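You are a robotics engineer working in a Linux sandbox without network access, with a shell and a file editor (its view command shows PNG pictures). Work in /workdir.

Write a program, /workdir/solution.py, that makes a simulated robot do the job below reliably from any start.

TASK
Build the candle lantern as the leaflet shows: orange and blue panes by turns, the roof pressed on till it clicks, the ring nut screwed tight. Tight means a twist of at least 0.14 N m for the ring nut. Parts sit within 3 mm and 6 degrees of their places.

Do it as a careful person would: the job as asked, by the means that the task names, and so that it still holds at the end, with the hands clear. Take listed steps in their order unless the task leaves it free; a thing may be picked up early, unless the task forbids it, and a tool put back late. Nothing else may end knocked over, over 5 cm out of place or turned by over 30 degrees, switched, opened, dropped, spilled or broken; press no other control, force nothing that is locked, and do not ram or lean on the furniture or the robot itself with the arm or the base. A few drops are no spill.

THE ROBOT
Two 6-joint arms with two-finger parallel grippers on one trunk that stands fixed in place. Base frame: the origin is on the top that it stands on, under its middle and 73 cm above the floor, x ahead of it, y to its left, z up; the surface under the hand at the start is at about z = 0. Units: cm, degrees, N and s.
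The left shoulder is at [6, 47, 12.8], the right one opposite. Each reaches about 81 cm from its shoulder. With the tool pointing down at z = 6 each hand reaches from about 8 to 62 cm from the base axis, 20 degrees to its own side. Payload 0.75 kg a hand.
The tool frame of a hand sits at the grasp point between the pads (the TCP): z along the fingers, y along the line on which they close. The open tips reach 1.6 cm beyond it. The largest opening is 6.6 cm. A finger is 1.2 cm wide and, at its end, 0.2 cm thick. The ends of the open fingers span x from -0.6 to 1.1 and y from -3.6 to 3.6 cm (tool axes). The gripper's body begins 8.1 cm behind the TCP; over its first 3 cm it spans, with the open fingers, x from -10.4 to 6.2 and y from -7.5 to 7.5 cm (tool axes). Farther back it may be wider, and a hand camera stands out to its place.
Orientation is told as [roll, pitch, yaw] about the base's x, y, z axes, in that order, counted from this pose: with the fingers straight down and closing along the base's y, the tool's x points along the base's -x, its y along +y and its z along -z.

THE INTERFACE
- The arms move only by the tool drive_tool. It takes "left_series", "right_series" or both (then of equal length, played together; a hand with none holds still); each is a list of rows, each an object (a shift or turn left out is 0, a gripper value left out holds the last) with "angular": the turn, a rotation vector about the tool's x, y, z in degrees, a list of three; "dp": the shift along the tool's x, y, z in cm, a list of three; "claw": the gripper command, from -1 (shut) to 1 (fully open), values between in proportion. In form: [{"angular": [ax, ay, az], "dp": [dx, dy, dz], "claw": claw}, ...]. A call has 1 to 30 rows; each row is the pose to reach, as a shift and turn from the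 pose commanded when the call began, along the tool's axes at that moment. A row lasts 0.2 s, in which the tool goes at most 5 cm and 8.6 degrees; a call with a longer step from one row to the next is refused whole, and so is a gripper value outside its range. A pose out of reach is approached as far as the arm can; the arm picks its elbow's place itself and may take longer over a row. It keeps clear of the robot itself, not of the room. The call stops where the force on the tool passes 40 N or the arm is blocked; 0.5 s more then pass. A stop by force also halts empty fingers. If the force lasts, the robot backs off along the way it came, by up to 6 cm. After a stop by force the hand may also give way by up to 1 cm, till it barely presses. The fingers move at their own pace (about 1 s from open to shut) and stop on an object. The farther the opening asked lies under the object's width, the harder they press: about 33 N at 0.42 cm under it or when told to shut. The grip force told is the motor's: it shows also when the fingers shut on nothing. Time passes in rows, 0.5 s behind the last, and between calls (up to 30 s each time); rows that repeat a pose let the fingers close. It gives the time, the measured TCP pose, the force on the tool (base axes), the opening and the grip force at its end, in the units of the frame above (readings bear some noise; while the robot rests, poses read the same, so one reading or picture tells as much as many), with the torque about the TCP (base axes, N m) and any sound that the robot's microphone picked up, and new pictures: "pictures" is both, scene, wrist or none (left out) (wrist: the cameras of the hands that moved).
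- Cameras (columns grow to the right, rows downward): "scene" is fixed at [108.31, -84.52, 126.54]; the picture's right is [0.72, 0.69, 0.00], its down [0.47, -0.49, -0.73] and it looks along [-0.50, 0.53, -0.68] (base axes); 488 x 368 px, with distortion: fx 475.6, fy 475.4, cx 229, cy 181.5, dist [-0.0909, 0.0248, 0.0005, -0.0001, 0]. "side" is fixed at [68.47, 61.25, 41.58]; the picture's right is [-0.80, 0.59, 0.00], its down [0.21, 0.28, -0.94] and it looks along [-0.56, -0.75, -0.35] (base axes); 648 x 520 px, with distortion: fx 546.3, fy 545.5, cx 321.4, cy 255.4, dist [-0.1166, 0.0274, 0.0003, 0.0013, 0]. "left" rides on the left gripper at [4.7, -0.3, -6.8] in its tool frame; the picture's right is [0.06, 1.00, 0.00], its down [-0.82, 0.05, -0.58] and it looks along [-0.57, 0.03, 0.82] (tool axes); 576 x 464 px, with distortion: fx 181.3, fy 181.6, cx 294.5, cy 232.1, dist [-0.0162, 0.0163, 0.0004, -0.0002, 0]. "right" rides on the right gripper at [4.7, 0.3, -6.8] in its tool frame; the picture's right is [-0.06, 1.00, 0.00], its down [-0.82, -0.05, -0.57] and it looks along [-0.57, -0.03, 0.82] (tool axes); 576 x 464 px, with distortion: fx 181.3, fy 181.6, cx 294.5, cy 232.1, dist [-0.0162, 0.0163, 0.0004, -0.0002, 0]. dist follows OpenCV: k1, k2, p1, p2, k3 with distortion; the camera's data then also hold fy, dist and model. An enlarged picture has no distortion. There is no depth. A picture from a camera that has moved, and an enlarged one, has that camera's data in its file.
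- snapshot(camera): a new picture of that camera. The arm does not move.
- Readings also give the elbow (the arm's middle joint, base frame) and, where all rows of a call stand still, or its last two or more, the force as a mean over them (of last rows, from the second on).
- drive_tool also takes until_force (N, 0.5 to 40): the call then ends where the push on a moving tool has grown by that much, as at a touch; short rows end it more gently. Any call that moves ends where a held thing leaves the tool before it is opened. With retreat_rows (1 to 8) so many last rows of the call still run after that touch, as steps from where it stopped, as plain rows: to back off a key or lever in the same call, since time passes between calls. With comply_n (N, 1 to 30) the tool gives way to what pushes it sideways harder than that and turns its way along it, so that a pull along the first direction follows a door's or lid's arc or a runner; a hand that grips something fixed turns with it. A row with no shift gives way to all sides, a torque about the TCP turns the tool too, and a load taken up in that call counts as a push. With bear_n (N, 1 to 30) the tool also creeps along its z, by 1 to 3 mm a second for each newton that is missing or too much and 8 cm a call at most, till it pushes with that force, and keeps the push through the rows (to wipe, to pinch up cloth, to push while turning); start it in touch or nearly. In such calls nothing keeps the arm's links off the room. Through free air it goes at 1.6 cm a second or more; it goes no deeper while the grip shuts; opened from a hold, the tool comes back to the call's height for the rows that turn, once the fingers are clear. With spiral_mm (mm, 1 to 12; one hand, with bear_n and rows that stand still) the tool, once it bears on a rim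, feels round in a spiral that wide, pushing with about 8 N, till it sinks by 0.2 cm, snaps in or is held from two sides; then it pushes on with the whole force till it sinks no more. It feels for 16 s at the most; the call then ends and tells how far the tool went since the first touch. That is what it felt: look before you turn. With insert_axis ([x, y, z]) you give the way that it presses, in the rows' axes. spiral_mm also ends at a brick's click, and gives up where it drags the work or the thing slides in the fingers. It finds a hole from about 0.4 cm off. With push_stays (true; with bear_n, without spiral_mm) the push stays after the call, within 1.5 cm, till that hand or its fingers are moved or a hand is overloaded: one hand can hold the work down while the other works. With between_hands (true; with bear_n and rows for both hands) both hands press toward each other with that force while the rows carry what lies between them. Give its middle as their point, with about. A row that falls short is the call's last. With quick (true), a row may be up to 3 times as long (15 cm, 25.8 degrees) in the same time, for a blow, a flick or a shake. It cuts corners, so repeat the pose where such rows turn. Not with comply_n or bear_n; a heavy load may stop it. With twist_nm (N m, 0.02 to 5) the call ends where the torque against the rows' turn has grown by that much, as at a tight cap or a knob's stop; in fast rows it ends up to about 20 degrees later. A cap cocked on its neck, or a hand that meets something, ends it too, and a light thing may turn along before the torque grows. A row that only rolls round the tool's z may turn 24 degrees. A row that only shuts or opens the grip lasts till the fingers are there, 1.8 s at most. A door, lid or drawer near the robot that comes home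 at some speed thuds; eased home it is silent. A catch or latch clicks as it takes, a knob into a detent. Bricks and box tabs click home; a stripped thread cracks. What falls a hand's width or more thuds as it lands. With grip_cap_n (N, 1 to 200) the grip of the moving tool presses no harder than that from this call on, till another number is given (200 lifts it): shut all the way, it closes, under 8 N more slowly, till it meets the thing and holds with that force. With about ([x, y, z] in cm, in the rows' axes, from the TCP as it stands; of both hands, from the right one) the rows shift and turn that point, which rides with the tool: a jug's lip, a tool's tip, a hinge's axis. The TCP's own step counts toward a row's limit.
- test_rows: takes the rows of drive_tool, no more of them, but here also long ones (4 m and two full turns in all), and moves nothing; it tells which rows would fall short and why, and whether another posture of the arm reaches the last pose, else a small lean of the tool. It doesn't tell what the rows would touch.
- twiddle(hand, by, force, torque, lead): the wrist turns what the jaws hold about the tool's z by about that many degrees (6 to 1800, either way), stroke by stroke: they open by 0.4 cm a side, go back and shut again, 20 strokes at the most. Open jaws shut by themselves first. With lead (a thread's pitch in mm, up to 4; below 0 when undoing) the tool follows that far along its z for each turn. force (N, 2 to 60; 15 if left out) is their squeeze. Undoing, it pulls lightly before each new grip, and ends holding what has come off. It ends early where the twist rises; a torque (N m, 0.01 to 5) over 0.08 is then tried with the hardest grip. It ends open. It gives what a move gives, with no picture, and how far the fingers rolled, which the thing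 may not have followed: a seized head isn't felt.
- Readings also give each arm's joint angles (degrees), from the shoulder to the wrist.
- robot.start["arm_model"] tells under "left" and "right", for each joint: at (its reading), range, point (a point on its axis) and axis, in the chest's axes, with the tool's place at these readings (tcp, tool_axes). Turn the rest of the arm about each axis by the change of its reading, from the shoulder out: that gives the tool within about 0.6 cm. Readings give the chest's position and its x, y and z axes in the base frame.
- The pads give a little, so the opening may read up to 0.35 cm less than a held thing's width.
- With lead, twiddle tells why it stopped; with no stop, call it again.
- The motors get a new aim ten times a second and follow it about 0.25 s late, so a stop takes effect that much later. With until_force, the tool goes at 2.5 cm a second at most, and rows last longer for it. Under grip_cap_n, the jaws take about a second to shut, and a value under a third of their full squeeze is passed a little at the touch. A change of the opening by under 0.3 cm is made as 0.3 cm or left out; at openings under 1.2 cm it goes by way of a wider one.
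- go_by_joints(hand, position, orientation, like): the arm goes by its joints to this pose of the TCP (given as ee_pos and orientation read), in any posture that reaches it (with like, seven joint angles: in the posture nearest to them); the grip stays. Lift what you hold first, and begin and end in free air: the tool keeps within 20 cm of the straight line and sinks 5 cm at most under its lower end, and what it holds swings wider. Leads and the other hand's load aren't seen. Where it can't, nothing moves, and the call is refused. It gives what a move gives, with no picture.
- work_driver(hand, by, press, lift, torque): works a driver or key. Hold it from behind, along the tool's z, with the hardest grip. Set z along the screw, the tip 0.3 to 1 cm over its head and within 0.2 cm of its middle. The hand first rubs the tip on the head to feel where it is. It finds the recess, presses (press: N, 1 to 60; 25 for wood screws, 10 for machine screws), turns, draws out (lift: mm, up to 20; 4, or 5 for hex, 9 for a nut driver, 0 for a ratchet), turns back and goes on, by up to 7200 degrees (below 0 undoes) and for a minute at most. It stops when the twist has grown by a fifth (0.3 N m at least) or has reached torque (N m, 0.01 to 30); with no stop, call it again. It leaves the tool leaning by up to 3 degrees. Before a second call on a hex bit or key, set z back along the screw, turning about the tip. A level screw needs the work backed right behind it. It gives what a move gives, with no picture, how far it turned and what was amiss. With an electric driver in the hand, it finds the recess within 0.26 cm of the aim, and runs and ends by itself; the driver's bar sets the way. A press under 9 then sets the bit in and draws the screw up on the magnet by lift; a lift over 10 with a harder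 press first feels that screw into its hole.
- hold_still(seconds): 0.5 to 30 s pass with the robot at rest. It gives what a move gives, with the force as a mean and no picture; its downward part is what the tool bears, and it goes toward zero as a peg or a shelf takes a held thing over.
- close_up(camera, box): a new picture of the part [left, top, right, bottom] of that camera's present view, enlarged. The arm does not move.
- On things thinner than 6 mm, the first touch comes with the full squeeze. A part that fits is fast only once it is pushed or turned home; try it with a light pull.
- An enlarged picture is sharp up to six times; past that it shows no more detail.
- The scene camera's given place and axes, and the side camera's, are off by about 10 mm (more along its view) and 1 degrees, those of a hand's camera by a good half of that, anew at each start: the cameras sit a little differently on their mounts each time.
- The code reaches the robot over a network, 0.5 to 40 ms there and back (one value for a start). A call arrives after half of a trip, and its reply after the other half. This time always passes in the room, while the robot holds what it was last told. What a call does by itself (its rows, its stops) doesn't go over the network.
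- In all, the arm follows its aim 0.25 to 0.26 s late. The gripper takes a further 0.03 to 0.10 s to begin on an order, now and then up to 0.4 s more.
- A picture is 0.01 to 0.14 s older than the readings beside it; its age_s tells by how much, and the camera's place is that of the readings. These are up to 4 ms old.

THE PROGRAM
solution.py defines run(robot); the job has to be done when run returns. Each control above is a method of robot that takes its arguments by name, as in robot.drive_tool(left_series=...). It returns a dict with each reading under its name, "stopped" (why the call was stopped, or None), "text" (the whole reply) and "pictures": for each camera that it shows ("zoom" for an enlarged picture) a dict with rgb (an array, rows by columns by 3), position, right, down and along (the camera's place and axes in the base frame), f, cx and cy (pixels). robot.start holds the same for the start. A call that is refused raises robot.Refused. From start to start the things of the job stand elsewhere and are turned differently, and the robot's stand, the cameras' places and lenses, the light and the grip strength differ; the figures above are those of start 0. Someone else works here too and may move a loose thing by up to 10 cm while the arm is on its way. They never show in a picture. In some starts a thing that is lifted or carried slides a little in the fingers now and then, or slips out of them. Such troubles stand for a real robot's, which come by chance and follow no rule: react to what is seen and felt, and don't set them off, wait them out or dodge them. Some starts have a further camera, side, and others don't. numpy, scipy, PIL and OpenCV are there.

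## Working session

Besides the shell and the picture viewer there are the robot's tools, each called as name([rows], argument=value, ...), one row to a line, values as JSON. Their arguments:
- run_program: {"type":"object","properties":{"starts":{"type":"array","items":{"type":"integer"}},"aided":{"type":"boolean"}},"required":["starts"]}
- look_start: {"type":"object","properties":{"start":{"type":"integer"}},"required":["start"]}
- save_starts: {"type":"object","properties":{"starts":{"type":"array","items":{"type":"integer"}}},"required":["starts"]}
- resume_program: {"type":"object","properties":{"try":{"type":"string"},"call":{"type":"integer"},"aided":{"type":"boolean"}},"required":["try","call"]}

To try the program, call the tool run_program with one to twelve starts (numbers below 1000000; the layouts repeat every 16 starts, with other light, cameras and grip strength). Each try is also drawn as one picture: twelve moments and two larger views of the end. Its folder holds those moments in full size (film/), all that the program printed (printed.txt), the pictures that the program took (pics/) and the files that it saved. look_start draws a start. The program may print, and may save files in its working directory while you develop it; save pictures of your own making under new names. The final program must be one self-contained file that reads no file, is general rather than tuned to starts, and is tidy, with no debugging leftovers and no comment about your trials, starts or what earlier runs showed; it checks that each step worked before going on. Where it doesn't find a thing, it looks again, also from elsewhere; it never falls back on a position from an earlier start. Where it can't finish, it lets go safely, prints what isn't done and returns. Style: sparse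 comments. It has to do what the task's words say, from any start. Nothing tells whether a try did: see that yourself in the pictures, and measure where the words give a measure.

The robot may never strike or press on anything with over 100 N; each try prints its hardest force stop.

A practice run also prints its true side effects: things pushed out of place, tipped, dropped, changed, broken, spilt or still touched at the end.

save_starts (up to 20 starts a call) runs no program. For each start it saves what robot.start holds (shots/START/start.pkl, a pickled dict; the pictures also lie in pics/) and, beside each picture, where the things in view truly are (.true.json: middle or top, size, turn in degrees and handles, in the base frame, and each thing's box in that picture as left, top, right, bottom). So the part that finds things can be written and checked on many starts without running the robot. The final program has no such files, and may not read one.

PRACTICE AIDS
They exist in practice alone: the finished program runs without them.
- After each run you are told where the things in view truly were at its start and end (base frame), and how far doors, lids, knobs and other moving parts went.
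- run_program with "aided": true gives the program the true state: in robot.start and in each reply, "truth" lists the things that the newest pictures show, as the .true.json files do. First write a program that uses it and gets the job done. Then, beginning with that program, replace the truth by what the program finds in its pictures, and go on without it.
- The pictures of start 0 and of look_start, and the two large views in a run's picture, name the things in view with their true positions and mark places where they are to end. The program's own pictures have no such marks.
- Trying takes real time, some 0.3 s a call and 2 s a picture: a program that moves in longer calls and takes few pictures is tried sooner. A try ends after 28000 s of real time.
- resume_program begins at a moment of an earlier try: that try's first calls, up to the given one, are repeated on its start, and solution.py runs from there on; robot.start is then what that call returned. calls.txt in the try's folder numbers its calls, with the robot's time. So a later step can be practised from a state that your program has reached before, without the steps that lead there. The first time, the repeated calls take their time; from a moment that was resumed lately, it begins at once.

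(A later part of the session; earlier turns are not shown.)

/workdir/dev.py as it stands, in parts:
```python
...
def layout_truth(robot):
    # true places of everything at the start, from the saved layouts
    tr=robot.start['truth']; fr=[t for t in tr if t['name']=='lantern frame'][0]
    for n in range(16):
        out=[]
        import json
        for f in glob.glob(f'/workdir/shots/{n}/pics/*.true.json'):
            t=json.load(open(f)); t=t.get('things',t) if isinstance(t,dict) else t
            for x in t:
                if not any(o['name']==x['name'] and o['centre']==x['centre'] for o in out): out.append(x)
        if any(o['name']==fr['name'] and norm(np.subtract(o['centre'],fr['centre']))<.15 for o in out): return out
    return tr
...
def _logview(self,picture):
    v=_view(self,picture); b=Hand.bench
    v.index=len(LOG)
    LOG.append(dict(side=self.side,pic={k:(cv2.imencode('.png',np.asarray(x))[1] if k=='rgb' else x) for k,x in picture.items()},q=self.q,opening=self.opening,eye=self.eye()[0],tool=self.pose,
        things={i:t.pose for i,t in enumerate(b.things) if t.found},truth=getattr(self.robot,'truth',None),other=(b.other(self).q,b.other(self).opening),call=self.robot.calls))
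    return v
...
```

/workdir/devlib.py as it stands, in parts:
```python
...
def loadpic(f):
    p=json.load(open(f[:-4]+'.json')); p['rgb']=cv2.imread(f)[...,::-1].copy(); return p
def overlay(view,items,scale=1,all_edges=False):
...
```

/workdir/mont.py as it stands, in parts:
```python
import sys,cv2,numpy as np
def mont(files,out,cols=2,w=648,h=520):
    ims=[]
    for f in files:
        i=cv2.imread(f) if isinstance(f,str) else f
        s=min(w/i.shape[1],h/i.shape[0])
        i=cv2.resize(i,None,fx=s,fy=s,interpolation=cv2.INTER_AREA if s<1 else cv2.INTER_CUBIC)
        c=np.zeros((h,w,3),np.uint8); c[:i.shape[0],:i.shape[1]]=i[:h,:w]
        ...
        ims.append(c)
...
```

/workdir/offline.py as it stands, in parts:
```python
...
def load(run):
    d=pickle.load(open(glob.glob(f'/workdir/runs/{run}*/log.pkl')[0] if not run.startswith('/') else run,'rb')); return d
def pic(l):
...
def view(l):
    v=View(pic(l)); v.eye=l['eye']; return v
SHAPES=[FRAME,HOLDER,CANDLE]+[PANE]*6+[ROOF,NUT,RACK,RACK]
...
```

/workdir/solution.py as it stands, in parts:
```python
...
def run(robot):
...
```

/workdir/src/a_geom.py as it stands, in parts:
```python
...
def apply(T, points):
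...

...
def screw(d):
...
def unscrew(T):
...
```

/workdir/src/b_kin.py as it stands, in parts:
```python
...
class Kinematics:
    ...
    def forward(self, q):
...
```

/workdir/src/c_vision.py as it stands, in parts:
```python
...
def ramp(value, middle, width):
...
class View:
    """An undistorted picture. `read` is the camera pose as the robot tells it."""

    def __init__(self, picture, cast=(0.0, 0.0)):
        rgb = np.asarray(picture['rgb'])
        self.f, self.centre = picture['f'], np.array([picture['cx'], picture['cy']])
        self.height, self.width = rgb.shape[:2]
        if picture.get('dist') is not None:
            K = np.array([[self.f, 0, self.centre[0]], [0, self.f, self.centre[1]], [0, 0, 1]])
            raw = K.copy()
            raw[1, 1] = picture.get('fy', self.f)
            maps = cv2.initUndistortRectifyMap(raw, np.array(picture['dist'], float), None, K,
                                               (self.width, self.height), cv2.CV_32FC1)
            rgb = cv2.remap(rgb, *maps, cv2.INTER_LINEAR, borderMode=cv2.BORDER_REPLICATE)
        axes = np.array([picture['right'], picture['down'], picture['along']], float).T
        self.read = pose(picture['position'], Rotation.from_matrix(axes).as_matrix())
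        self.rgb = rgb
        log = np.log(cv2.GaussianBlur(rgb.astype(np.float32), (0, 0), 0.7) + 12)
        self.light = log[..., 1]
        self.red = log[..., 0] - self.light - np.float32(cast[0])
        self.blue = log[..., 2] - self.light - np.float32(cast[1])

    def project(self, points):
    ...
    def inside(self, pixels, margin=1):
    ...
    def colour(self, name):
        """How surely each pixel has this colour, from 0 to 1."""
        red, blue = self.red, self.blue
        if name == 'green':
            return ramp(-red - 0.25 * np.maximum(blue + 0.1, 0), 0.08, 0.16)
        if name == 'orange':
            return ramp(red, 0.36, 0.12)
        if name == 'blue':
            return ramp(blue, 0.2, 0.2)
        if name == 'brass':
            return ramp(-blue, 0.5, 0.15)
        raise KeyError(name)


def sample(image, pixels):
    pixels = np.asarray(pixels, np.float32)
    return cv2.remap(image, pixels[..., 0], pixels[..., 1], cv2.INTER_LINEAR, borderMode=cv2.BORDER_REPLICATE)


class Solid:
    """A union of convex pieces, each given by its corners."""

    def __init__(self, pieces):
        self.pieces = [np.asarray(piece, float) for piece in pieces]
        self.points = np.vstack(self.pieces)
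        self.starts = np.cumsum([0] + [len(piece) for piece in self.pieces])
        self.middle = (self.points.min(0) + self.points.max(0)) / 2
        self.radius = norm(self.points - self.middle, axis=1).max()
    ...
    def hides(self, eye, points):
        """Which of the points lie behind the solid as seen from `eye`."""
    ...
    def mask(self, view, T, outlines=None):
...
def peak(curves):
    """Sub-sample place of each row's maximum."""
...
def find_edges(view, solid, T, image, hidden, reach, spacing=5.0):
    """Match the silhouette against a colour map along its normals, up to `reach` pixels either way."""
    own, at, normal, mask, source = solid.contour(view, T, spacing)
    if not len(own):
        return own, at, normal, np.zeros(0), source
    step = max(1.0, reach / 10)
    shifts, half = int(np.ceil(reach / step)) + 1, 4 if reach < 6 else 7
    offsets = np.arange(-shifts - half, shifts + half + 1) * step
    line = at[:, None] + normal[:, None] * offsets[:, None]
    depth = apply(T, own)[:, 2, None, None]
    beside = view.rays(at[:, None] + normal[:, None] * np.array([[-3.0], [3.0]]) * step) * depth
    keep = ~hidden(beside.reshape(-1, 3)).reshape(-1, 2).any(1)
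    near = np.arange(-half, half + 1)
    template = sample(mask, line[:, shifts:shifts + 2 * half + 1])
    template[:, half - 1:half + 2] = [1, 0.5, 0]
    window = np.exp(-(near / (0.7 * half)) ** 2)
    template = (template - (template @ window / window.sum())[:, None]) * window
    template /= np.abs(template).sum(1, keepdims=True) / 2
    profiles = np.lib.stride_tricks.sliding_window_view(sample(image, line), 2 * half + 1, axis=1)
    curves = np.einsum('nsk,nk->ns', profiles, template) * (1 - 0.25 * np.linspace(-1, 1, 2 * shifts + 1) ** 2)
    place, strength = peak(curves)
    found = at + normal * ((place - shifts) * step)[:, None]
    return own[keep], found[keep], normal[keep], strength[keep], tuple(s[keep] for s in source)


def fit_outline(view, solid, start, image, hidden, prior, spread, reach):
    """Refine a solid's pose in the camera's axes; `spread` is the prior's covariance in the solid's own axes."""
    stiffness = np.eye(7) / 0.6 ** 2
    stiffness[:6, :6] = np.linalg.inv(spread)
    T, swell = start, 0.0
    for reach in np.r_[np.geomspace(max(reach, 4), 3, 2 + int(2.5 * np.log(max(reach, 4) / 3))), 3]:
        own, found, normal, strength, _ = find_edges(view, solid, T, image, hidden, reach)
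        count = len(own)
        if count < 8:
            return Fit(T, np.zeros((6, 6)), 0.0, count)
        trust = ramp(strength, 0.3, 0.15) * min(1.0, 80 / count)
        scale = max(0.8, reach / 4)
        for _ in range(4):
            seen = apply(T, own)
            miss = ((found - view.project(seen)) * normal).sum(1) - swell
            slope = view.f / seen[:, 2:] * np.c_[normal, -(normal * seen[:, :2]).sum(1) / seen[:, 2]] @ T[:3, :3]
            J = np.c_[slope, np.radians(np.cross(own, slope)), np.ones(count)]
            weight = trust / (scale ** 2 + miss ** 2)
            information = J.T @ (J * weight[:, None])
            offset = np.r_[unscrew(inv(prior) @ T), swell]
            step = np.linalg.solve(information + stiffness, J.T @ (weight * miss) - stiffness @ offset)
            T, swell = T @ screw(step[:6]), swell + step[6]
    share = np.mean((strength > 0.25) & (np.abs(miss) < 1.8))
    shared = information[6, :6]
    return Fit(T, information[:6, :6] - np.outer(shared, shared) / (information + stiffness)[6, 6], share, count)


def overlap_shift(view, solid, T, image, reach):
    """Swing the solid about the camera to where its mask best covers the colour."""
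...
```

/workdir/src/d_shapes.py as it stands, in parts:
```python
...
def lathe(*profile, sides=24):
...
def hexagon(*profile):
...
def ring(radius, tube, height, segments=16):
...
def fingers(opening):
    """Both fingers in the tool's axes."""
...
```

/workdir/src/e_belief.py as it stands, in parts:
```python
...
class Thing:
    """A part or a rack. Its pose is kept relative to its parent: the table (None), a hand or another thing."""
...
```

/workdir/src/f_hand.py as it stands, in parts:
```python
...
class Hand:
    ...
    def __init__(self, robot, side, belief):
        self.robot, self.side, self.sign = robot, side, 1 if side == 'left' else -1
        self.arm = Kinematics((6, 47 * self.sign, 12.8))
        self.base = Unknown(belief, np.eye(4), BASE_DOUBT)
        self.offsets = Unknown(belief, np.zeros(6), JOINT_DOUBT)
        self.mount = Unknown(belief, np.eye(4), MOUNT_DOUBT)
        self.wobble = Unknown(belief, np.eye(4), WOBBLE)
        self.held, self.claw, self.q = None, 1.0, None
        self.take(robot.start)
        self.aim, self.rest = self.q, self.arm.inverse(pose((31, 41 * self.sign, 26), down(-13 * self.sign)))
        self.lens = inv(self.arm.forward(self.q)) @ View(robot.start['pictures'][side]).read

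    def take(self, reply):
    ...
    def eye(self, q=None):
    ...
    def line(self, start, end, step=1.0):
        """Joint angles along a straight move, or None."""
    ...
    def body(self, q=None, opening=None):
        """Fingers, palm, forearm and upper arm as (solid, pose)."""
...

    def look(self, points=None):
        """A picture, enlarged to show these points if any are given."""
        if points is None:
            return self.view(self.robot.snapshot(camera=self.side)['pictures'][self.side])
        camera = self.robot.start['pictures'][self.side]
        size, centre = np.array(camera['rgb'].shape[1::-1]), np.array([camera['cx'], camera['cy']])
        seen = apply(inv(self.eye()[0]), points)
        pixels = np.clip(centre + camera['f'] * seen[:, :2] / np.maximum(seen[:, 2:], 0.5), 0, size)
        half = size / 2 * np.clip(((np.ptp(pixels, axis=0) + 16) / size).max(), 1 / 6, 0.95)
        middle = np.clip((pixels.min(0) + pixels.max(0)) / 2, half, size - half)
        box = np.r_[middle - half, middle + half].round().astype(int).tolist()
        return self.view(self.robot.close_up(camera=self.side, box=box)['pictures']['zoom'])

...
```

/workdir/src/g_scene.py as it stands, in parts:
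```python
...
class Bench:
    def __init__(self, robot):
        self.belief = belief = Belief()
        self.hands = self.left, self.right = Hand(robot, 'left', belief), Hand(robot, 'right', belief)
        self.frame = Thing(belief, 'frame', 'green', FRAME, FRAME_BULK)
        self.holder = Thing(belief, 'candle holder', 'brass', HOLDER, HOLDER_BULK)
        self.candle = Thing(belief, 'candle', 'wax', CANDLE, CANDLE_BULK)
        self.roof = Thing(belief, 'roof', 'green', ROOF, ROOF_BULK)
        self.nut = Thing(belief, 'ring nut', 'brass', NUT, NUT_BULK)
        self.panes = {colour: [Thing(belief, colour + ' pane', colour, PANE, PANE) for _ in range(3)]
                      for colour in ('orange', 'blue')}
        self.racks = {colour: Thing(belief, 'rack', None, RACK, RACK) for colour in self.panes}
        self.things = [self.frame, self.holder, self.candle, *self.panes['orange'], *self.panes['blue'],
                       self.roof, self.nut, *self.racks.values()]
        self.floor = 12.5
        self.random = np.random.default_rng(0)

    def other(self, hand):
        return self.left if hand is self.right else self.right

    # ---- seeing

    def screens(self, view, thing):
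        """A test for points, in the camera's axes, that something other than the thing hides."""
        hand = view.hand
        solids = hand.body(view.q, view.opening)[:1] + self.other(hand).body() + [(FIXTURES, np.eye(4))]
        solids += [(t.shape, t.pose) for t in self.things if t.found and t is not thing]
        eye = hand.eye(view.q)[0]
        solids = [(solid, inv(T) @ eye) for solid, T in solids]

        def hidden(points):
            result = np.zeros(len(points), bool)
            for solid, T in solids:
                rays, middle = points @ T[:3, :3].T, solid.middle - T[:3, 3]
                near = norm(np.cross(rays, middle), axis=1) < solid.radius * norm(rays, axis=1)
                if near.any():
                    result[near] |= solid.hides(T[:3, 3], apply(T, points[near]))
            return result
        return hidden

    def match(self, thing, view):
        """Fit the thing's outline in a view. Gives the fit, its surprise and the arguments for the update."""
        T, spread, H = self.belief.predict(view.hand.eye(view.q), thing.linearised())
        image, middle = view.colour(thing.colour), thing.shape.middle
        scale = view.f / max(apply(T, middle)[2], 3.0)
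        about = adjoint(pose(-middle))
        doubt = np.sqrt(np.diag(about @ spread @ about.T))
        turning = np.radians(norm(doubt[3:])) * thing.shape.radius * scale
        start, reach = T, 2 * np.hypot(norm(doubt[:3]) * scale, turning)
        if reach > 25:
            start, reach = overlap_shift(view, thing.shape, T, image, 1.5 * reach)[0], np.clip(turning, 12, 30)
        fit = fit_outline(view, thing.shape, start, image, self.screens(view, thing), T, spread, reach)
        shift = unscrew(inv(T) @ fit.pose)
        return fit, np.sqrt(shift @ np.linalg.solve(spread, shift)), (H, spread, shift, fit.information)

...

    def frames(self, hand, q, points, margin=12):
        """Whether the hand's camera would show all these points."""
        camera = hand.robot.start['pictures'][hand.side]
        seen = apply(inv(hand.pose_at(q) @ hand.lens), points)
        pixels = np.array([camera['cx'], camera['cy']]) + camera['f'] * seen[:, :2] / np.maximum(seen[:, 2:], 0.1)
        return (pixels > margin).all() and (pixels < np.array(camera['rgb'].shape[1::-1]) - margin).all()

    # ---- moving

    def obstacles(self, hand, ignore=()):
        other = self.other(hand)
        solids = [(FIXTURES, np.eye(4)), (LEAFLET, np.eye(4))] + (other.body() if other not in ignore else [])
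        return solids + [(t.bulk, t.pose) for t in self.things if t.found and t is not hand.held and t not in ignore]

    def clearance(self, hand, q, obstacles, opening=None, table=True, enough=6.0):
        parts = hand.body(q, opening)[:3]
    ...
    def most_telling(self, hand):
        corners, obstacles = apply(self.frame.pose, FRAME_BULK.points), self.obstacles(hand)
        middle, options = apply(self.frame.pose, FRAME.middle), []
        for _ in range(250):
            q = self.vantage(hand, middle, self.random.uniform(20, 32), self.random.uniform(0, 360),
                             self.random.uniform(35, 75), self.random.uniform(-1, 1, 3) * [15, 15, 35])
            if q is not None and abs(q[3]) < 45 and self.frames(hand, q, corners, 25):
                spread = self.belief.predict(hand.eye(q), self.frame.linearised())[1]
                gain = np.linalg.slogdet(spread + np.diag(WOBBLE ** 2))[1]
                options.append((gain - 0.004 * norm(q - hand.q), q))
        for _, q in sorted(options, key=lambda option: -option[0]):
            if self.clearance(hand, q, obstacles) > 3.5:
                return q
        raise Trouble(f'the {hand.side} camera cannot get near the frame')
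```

View /workdir/tmp/m1.png

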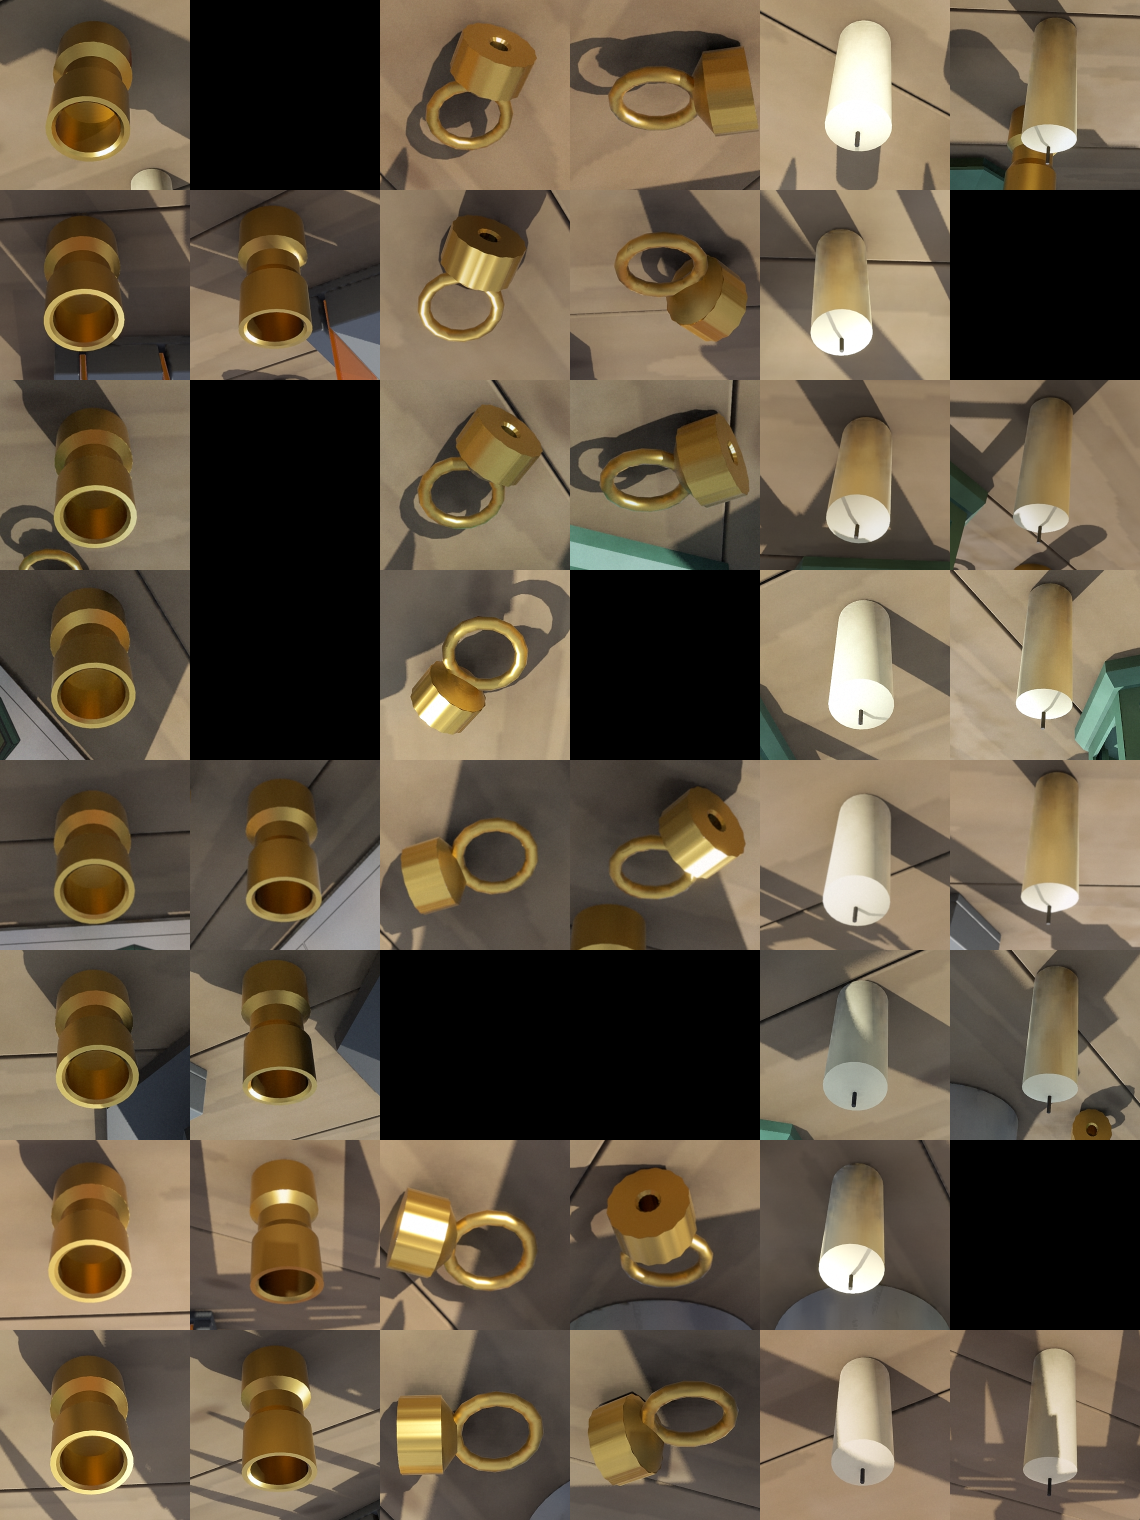

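```bash
cd /workdir && cat > colstat.py <<'EOF'
from offline import *
RUNS=sorted(glob.glob('/workdir/runs/01[01]_start*/log.pkl'))
rows=[];ims=[]
for r in RUNS:
    d=load(r); L=d['log']
    for side in('left','right'):
        sv=[l for l in L[14:] if l['side']==side and 'target' not in l]
        px=[]
        for l in sv:
            v=view(l); g=np.stack(np.meshgrid(np.arange(0,36,1.),np.arange(-30,30,1.),[0.]),-1).reshape(-1,3)
            p=v.project(apply(inv(l['eye']),g)); k=v.inside(p)&(p[:,1]<200); p=p[k].astype(int)
            px.append(np.c_[v.red[p[:,1],p[:,0]],v.blue[p[:,1],p[:,0]],v.light[p[:,1],p[:,0]]])
        px=np.vstack(px); t=px[(px[:,0]>-.05)&(px[:,0]<.35)&(px[:,1]<-.03)&(px[:,1]>-.45)]
        hi=t[t[:,2]>np.percentile(t[:,2],75)]; lo=t[t[:,2]<np.percentile(t[:,2],12)]
        print(r[14:26],side[0],'median',np.median(px,0).round(2),'sun',np.median(hi,0).round(2),'shade',np.median(lo,0).round(2))
        cast=np.median(px,0)
        for l in L:
            if l['side']!=side or ('target' not in l and l is not L[3] and l is not L[10]): continue
            v=view(l); i=l.get('target',0); T=inv(l['eye'])@l['things'][i]
            S=SHAPES[i] if i!=2 else Solid([lathe((.8,5),(.8,5.01))])
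            m=cv2.erode(S.mask(v,T),np.ones((13,13) if i not in(0,2) else (5,5)))>0; m[330:]=False if i==0 else m[330:]
            f=np.c_[v.red[m],v.blue[m],v.light[m]]-cast
            if len(f): rows.append((i,f[np.random.randint(len(f),size=400)]))
        rows.append((-1,px[np.random.randint(len(px),size=400)]-cast))
col={-1:(128,128,128),0:(0,160,0),9:(0,255,0),1:(0,200,255),10:(0,255,255),2:(255,255,255),4:(0,90,255),7:(255,80,0)}
A=np.zeros((600,600,3),np.uint8);B=A.copy()
for im in(A,B):
    for k in range(-5,6): cv2.line(im,(300+k*60,0),(300+k*60,599),(50,50,50) if k else (90,90,90)); cv2.line(im,(0,300+k*60),(599,300+k*60),(50,50,50) if k else (90,90,90))
for i,f in sorted(rows,key=lambda r:r[0]==2):
    for a in f:
        A[int(np.clip(300-a[1]*300,0,599)),int(np.clip(300+a[0]*300,0,599))]=col[i]
        if i in(-1,2,1,10): B[int(np.clip(300-a[1]*300,0,599)),int(np.clip(300+a[2]*150,0,599))]=col[i]
cv2.imwrite('tmp/m1.png',np.hstack([A,B]))
EOF
python colstat.py
```

```text
010_start7/l l median [ 0.22 -0.16  4.61] sun [ 0.23 -0.25  4.99] shade [ 0.21 -0.15  4.19]
010_start7/l r median [ 0.13 -0.21  5.02] sun [ 0.13 -0.21  5.1 ] shade [ 0.11 -0.11  4.42]
011_start0/l l median [ 0.1  -0.17  4.83] sun [ 0.13 -0.21  5.12] shade [ 0.09 -0.12  4.35]
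011_start0/l r median [ 0.16 -0.21  5.01] sun [ 0.16 -0.22  5.09] shade [ 0.13 -0.14  4.42]
011_start12/ l median [ 0.08 -0.16  4.92] sun [ 0.1  -0.18  5.06] shade [ 0.06 -0.09  4.43]
011_start12/ r median [ 0.1  -0.18  4.99] sun [ 0.1  -0.19  5.08] shade [ 0.07 -0.11  4.47]
011_start13/ l median [ 0.13 -0.19  4.97] sun [ 0.13 -0.21  5.14] shade [ 0.12 -0.11  4.35]
011_start13/ r median [ 0.15 -0.21  4.98] sun [ 0.15 -0.21  5.04] shade [ 0.14 -0.12  4.41]
011_start15/ l median [ 0.16 -0.2   4.92] sun [ 0.16 -0.21  5.06] shade [ 0.14 -0.11  4.37]
011_start15/ r median [ 0.11 -0.19  5.1 ] sun [ 0.11 -0.19  5.16] shade [ 0.09 -0.09  4.54]
011_start2/l l median [ 0.09 -0.13  4.75] sun [ 0.11 -0.2   5.09] shade [ 0.09 -0.09  4.37]
011_start2/l r median [ 0.13 -0.19  4.88] sun [ 0.13 -0.2   4.99] shade [ 0.12 -0.09  4.35]
011_start5/l l median [ 0.13 -0.19  4.83] sun [ 0.14 -0.21  5.  ] shade [ 0.1  -0.12  4.19]
011_start5/l r median [ 0.09 -0.18  4.96] sun [ 0.09 -0.18  5.03] shade [ 0.07 -0.1   4.44]
011_start6/l l median [ 0.09 -0.17  4.94] sun [ 0.11 -0.19  5.12] shade [ 0.08 -0.11  4.47]
011_start6/l r median [ 0.11 -0.2   5.09] sun [ 0.12 -0.21  5.19] shade [ 0.08 -0.12  4.53]
011_start9/l l median [ 0.11 -0.17  4.88] sun [ 0.13 -0.18  5.06] shade [ 0.1  -0.1   4.31]
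011_start9/l r median [ 0.12 -0.19  5.12] sun [ 0.12 -0.2   5.22] shade [ 0.09 -0.11  4.59]
```

View /workdir/tmp/m1.png

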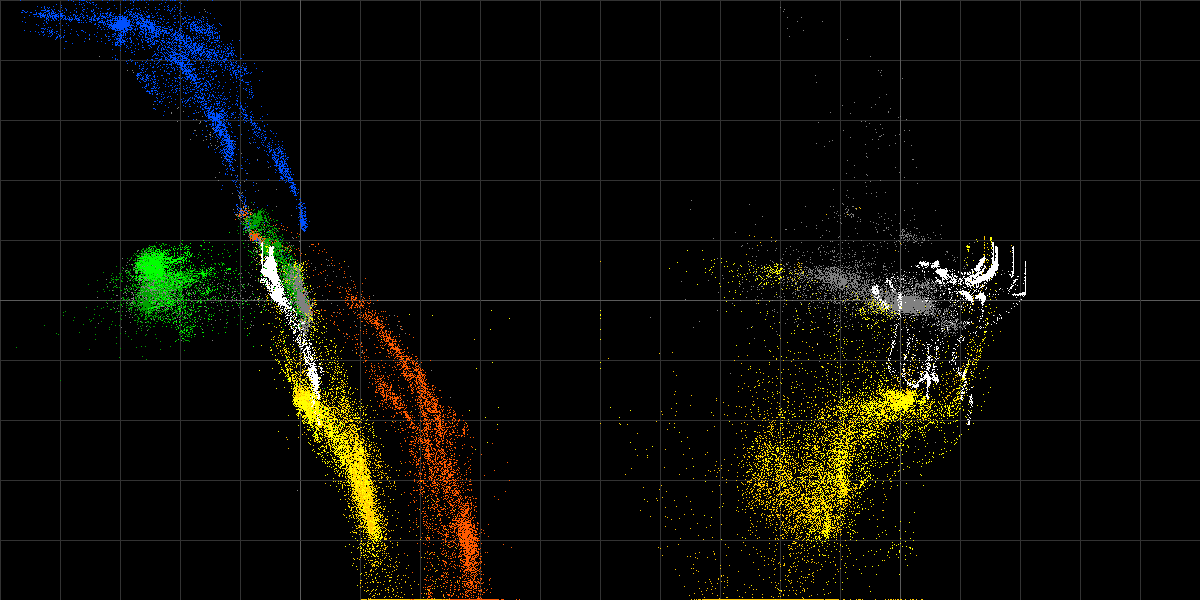

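```bash
cd /workdir && python - <<'EOF'
s=open('src/c_vision.py').read()
s=s.replace('''    """An undistorted picture. `read` is the camera pose as the robot tells it."""''','''    """An undistorted picture with its log colour ratios, counted from the table's colour (`cast`)."""''')
s=s.replace('''        self.blue = log[..., 2] - self.light - np.float32(cast[1])
''','''        self.blue = log[..., 2] - self.light + 0.13 * (self.light - 5) - np.float32(cast[1])
''')
a=s.index("        red, blue = self.red, self.blue"); b=s.index("def sample")
s=s[:a]+'''        red, blue = self.red, self.blue
        warm = red + 0.28 * np.minimum(blue, 0)
        if name == 'green':
            return ramp(-red, 0.27, 0.14) * ramp(-blue, -0.36, 0.1)
        if name == 'orange':
            return ramp(warm, 0.13, 0.1)
        if name == 'blue':
            return ramp(blue, 0.3, 0.2)
        if name == 'brass':
            return ramp(-blue, 0.24, 0.16) * ramp(-warm, -0.15, 0.06)
        return ramp(blue - red, 0.12, 0.06) * ramp(self.light - 1.5 * np.maximum(blue - red - 0.2, 0), 4.7, 0.15)

    def contrast(self, name):
        """What outlines are sought in. Wax has no hue of its own, so any change counts there."""
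        if name == 'wax':
            return np.dstack([1.2 * self.light, 6 * self.red, 4 * self.blue])
        return self.colour(name)


'''+s[b:]
s=s.replace('''    curves = np.einsum('nsk,nk->ns', profiles, template) * (1 - 0.25 * np.linspace(-1, 1, 2 * shifts + 1) ** 2)
    place, strength = peak(curves)''','''    curves = np.einsum('ns...k,nk->ns...', profiles, template)
    curves = curves if curves.ndim == 2 else norm(curves, axis=2)
    place, strength = peak(curves * (1 - 0.25 * np.linspace(-1, 1, 2 * shifts + 1) ** 2))''')
open('src/c_vision.py','w').write(s)

s=open('src/f_hand.py').read()
s=s.replace('''        self.lens = inv(self.arm.forward(self.q)) @ View(robot.start['pictures'][side]).read
''','''        self.first = View(robot.start['pictures'][side])
        self.lens, self.cast = inv(self.arm.forward(self.q)) @ self.first.read, table_colour(self.first)
''')
a=s.index("    def look(self")
s=s[:a]+'''    def pixels(self, points, q=None):
        """Where points lie in the camera's whole picture."""
        return self.first.project(apply(inv(self.eye(q)[0]), points))

    def look(self, points=None):
        """A picture, enlarged to show these points if any are given."""
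        if points is None:
            return self.view(self.robot.snapshot(camera=self.side)['pictures'][self.side])
        size = np.array([self.first.width, self.first.height])
        pixels = np.clip(self.pixels(points), 0, size)
        half = size / 2 * np.clip(((np.ptp(pixels, axis=0) + 16) / size).max(), 1 / 6, 0.95)
        middle = np.clip((pixels.min(0) + pixels.max(0)) / 2, half, size - half)
        box = np.r_[middle - half, middle + half].round().astype(int).tolist()
        return self.view(self.robot.close_up(camera=self.side, box=box)['pictures']['zoom'])

    def view(self, picture):
        view = View(picture, self.cast)
        view.hand, view.q, view.opening, view.other = self, self.q, self.opening, self.other.body()
        return view
'''
s=s.replace("self.held, self.claw, self.q = None, 1.0, None","self.held, self.other, self.claw, self.q = None, None, 1.0, None")
open('src/f_hand.py','w').write(s)

s=open('src/c_vision.py').read()
s=s.replace('''class Solid:''','''def table_colour(view):
    spots = np.stack(np.meshgrid(np.arange(10, 38), np.arange(-40, 40), 0), -1).reshape(-1, 3)
    pixels = view.project(apply(inv(view.read), spots))
    pixels = pixels[view.inside(pixels) & (pixels[:, 1] < 0.45 * view.height)][None]
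    red, blue = sample(view.red, pixels), sample(view.blue, pixels)
    wood = (np.abs(red - 0.13) < 0.15) & (np.abs(blue + 0.2) < 0.15)
    return (np.median(red[wood]), np.median(blue[wood])) if wood.sum() > 50 else (0.13, -0.2)


class Solid:''')
open('src/c_vision.py','w').write(s)

s=open('src/g_scene.py').read()
s=s.replace('''    def other(self, hand):
        return self.left if hand is self.right else self.right

''','')
s=s.replace("self.other(hand).body() + [(FIXTURES","view.other + [(FIXTURES")
s=s.replace("self.other(hand)","hand.other")
s=s.replace('''        self.frame = Thing(''','''        self.left.other, self.right.other = self.right, self.left
        self.frame = Thing(''')
a=s.index("    def frames(self"); b=s.index("    # ---- moving")
s=s[:a]+s[b:]
s=s.replace("self.frames(hand, q, corners, 25)","hand.first.inside(hand.pixels(corners, q), 25).all()")
s=s.replace("image, middle = view.colour(thing.colour), thing.shape.middle","middle = thing.shape.middle")
s=s.replace("overlap_shift(view, thing.shape, T, image, 1.5 * reach)[0], np.clip(turning, 12, 30)","overlap_shift(view, thing.shape, T, view.colour(thing.colour), 1.5 * reach)[0], np.clip(turning, 12, 30)")
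s=s.replace("start, image, self.screens","start, view.contrast(thing.colour), self.screens")
open('src/g_scene.py','w').write(s)
s=open('dev.py').read()
s=s.replace("other=(b.other(self).q,b.other(self).opening)","other=(self.other.q,self.other.opening),cast=self.cast")
open('dev.py','w').write(s)
s=open('offline.py').read()
s=s.replace('''    d=pickle.load(open(glob.glob(f'/workdir/runs/{run}*/log.pkl')[0] if not run.startswith('/') else run,'rb')); return d''','''    f=glob.glob(f'/workdir/runs/{run}*/log.pkl')[0] if not run.startswith('/') else run
    d=pickle.load(open(f,'rb'))
    if 'cast' not in d['log'][0]:
        from devlib import loadpic
        c={s:table_colour(View(loadpic(f[:-7]+f'pics/000_{s}.png'))) for s in('left','right')}
        for l in d['log']: l['cast']=c[l['side']]
    return d''').replace("View(pic(l))","View(pic(l),l['cast'])")
open('offline.py','w').write(s)
EOF
cat > fitdims.py <<'EOF'
from offline import *
from scipy.optimize import least_squares
RUNS=sorted(glob.glob('/workdir/runs/01[01]_start*/log.pkl')); DS=[load(r) for r in RUNS]
print([np.round(d['log'][k]['cast'],2).tolist() for d in DS for k in(7,0)])
class P(dict): __getattr__=dict.get
models={
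1:('brass',P(r0=1.6,z0=1.8,rw=1.2,z1=2.2,z2=3.0,z3=3.4,r1=1.45),lambda p:Solid([lathe((p.r0,0),(p.r0,p.z0),(p.rw,p.z1)),lathe((p.rw,p.z1),(p.rw,p.z2)),lathe((p.rw,p.z2),(p.r1,p.z3),(p.r1,5.2))])),
2:('wax',P(r=1.1,z=4.95),lambda p:Solid([lathe((p.r,0),(p.r,p.z))])),
10:('brass',P(r=1.35,z=1.4,rc=.55,zc=1.95,R=1.26,t=.24,h=3.4),lambda p:Solid([lathe((p.r,0),(p.r,p.z),(p.rc,p.zc),sides=16)]+ring(p.R,p.t,p.h))),
9:('green',P(a=7.05,z0=.9,z1=1.2,sk=6.4,rc=1.9,zc=7.0,rt=1.5,zt=7.4),lambda p:Solid([hexagon((p.sk,0),(p.sk,p.z0)),hexagon((p.a,p.z0),(p.a,p.z1),(1.6,4.6)),lathe((p.rc,4.0),(p.rc,p.zc),(p.rt,p.zt))])),
}
ims=[]
for idx,(col,p,make) in models.items():
    D=[]
    for d in DS:
        for l in d['log']:
            if l.get('target')==idx:
                v=view(l); E=inv(l['tool'])@l['eye']; T=inv(l['eye'])@l['things'][idx]; R=l['things'][idx][:3,:3]
                B=np.kron(np.eye(2),R.T); S=B@np.diag(np.square([.3,.3,.04,.15,.15,3] if idx!=10 else [.3,.3,.04,2,2,3]))@B.T
                hid=(lambda E:lambda q:fingers(6.6).hides(E[:3,3],apply(E,q)))(E)
                f=fit_outline(v,make(p),T,v.contrast(col),hid,T,S,20); D.append([v,v.contrast(col),hid,f.pose,T,np.linalg.inv(np.linalg.cholesky(S)),f.share])
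    print(idx,'shares',np.round([x[-1] for x in D],2)); names=list(p)
    for it in range(3):
        S=make(p); obs=[]
        for v,im,hid,T,*_ in D:
            own,found,n,st,src=find_edges(v,S,T,im,hid,4); k=st>.3; obs.append((found[k],n[k],[s[k] for s in src]))
        def f(x):
            q=P(zip(names,x)); pts=make(q).points; out=[]
            for i,((v,im,hid,T,T0,W,_),(found,n,(a,b,sh))) in enumerate(zip(D,obs)):
                own=pts[a]+(pts[b]-pts[a])*sh[:,None]; Tn=T@screw(x[len(names)+6*i:][:6])
                out+=[((v.project(apply(Tn,own))-found)*n).sum(1),W@unscrew(inv(T0)@Tn)*1.5]
            return np.concatenate(out)
        r=least_squares(f,np.r_[[p[k] for k in names],np.zeros(6*len(D))],loss='soft_l1',f_scale=.7,max_nfev=6)
        p=P(zip(names,r.x))
        for i,d in enumerate(D): d[3]=d[3]@screw(r.x[len(names)+6*i:][:6])
    print({k:round(float(v),3) for k,v in p.items()},np.median(np.abs(r.fun)).round(2))
    worst=np.argsort([x[-1] for x in D])[:3]
    ims+=[overlay(D[i][0],[(make(p),D[i][3])])[30:430,88:488] for i in worst]
mont(ims,'tmp/m1.png',6,260,260)
EOF
time python fitdims.py
```

```text
[[0.23000000417232513, -0.25999999046325684], [0.12999999523162842, -0.20000000298023224], [0.12999999523162842, -0.20999999344348907], [0.1599999964237213, -0.23000000417232513], [0.10000000149011612, -0.17000000178813934], [0.10000000149011612, -0.20000000298023224], [0.12999999523162842, -0.18000000715255737], [0.15000000596046448, -0.20000000298023224], [0.1599999964237213, -0.23000000417232513], [0.10999999940395355, -0.18000000715255737], [0.10999999940395355, -0.1899999976158142], [0.12999999523162842, -0.20000000298023224], [0.14000000059604645, -0.23000000417232513], [0.10000000149011612, -0.20000000298023224], [0.10999999940395355, -0.1899999976158142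], [0.10999999940395355, -0.20000000298023224], [0.12999999523162842, -0.20999999344348907], [0.11999999731779099, -0.18000000715255737]]
1 shares [1.   0.99 0.9  0.85 0.88 0.81 1.   0.72 0.94 0.83 1.   0.72 0.85 0.84 0.84]
{'r0': 1.564, 'z0': 1.85, 'rw': 1.169, 'z1': -48.538, 'z2': 3.01, 'z3': 3.391, 'r1': 1.417} 0.4
2 shares [0.82 0.76 0.82 0.67 0.69 0.77 0.72 0.74 0.8  0.12 0.64 0.82 0.67 0.71 0.69 0.66]
{'r': 1.106, 'z': 5.199} 0.24
10 shares [0.62 0.68 0.63 0.64 0.52 0.8  0.66 0.7  0.61 0.76 0.66 0.64 0.56 0.57 0.72]
{'r': 1.335, 'z': 1.412, 'rc': 0.294, 'zc': 2.047, 'R': 1.375, 't': 0.239, 'h': 3.239} 0.6
9 shares [0.89 0.97 0.94 0.86 0.94 0.9  1.   0.79 0.95 0.87 0.96 0.87 0.96 0.84 0.94 0.85 0.96 0.85]
{'a': 7.061, 'z0': 0.753, 'z1': 0.948, 'sk': 6.627, 'rc': 1.875, 'zc': 6.985, 'rt': 1.506, 'zt': 7.36} 0.17
real	0m18.953s
user	0m24.344s
sys	0m0.237s
```

View /workdir/tmp/m1.png

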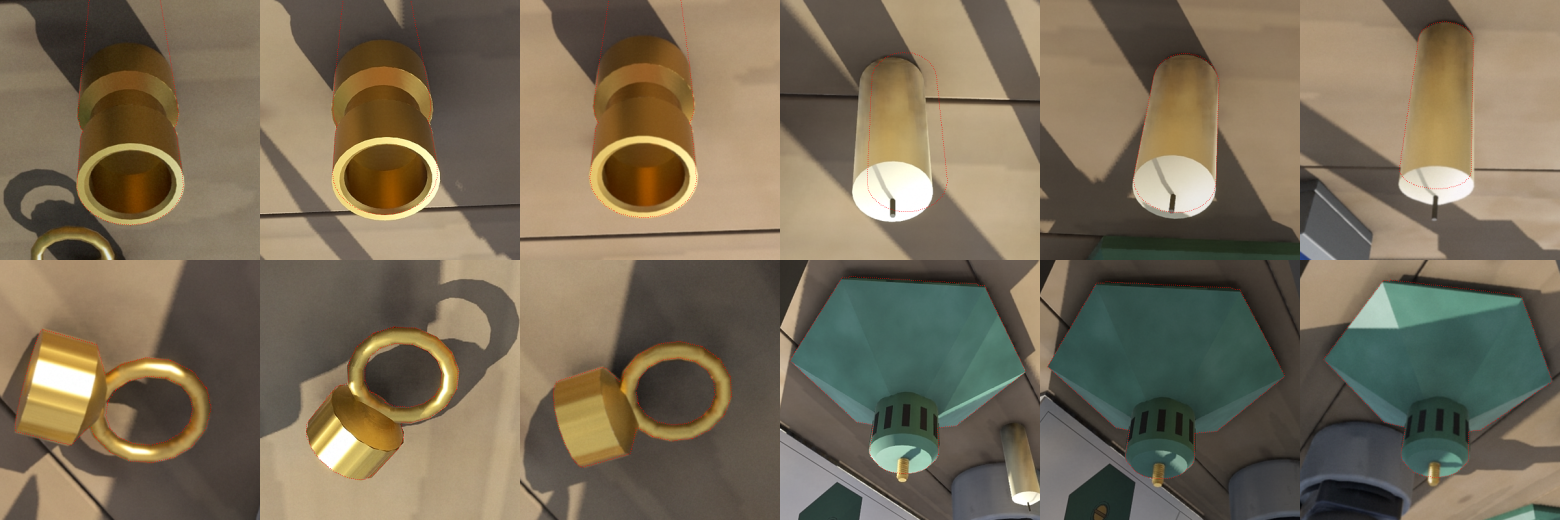

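```bash
cd /workdir && python - <<'EOF'
import json,glob,collections
S=collections.defaultdict(collections.Counter)
for n in range(16):
    seen=set()
    for f in glob.glob(f'shots/{n}/pics/*.true.json'):
        t=json.load(open(f)); t=t.get('things',t) if isinstance(t,dict) else t
        for x in t:
            if x['name'] not in seen: seen.add(x['name']); S[x['name']][tuple(x['size'])]+=1
for k,v in S.items(): print(k,dict(v))
s=open('src/c_vision.py').read()
s=s.replace('''    T, swell = start, 0.0
    for reach in np.r_[np.geomspace(max(reach, 4), 3, 2 + int(2.5 * np.log(max(reach, 4) / 3))), 3]:''','''    T, swell = start, 0.0
    grain = np.clip(view.f / max(apply(T, solid.middle)[2], 3.0) / 28, 1.0, 2.0)
    ratio = max(reach / (3 * grain), 1.3)
    for reach in 3 * grain * np.r_[np.geomspace(ratio, 1, 2 + int(2.5 * np.log(ratio))), 1]:''')
s=s.replace("np.abs(miss) < 1.8))","np.abs(miss) < 1.8 * grain))")
s=s.replace("scale = max(0.8, reach / 4)","scale = reach / 3.75")
s=s.replace("4 if reach < 6 else 7","4 if reach < 4 else 7")
open('src/c_vision.py','w').write(s)
s=open('fitdims.py').read()
s=s.replace("P(r0=1.6,z0=1.8,rw=1.2,z1=2.2,z2=3.0,z3=3.4,r1=1.45)","P(r0=1.58,z0=1.85,rw=1.18,z2=3.0,z3=3.4,r1=1.43,H=5.2)").replace("p.z1)),lathe((p.rw,p.z1),(p.rw,p.z2)),lathe((p.rw,p.z2),(p.r1,p.z3),(p.r1,5.2))","2.25)),lathe((p.rw,2.25),(p.rw,p.z2)),lathe((p.rw,p.z2),(p.r1,p.z3),(p.r1,p.H))")
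s=s.replace("z=4.95","z=5.4").replace("r=1.35,z=1.4,rc=.55,zc=1.95,R=1.26,t=.24,h=3.4","r=1.34,z=1.4,rc=.35,zc=2.0,R=1.38,t=.24,h=3.25").replace("z0=.9,z1=1.2,sk=6.4","z0=.75,z1=.95,sk=6.6").replace("print([np.round(d['log']","0 and print([np.round(d['log']")
open('fitdims.py','w').write(s)
EOF
python fitdims.py
```

```text
lantern frame {(16.0, 13.9, 11.5): 16}
candle holder {(3.2, 3.2, 5.2): 16}
short candle {(2.2, 2.2, 5.8): 16}
orange pane {(5.9, 0.3, 10.0): 16}
blue pane {(5.9, 0.3, 10.0): 16}
lantern roof {(16.3, 14.1, 8.4): 16}
ring nut {(3.5, 2.7, 4.9): 16}
pane holder {(10.8, 7.2, 2.6): 16}
1 shares [1.   0.99 0.97 0.91 0.95 0.8  1.   0.83 0.97 0.92 0.99 0.81 0.93 0.97 0.94]
{'r0': 1.572, 'z0': 1.88, 'rw': 1.177, 'z2': 3.079, 'z3': 3.415, 'r1': 1.423, 'H': 5.257} 0.42
2 shares [0.98 0.98 1.   0.84 0.95 0.96 0.99 0.97 0.98 0.84 0.88 0.96 0.94 0.88 0.96 0.82]
{'r': 1.101, 'z': 5.444} 0.25
10 shares [0.99 1.   1.   1.   0.91 1.   0.99 0.94 0.9  1.   0.99 0.98 0.97 0.95 0.92]
{'r': 1.328, 'z': 1.422, 'rc': 0.586, 'zc': 1.851, 'R': 1.396, 't': 0.24, 'h': 3.214} 0.46
9 shares [0.99 0.99 1.   0.93 1.   0.96 1.   0.97 1.   0.96 0.99 0.97 1.   0.97 1.   0.98 1.   0.96]
{'a': 7.078, 'z0': 0.709, 'z1': 0.901, 'sk': 6.672, 'rc': 1.875, 'zc': 6.959, 'rt': 1.51, 'zt': 7.338} 0.16
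```

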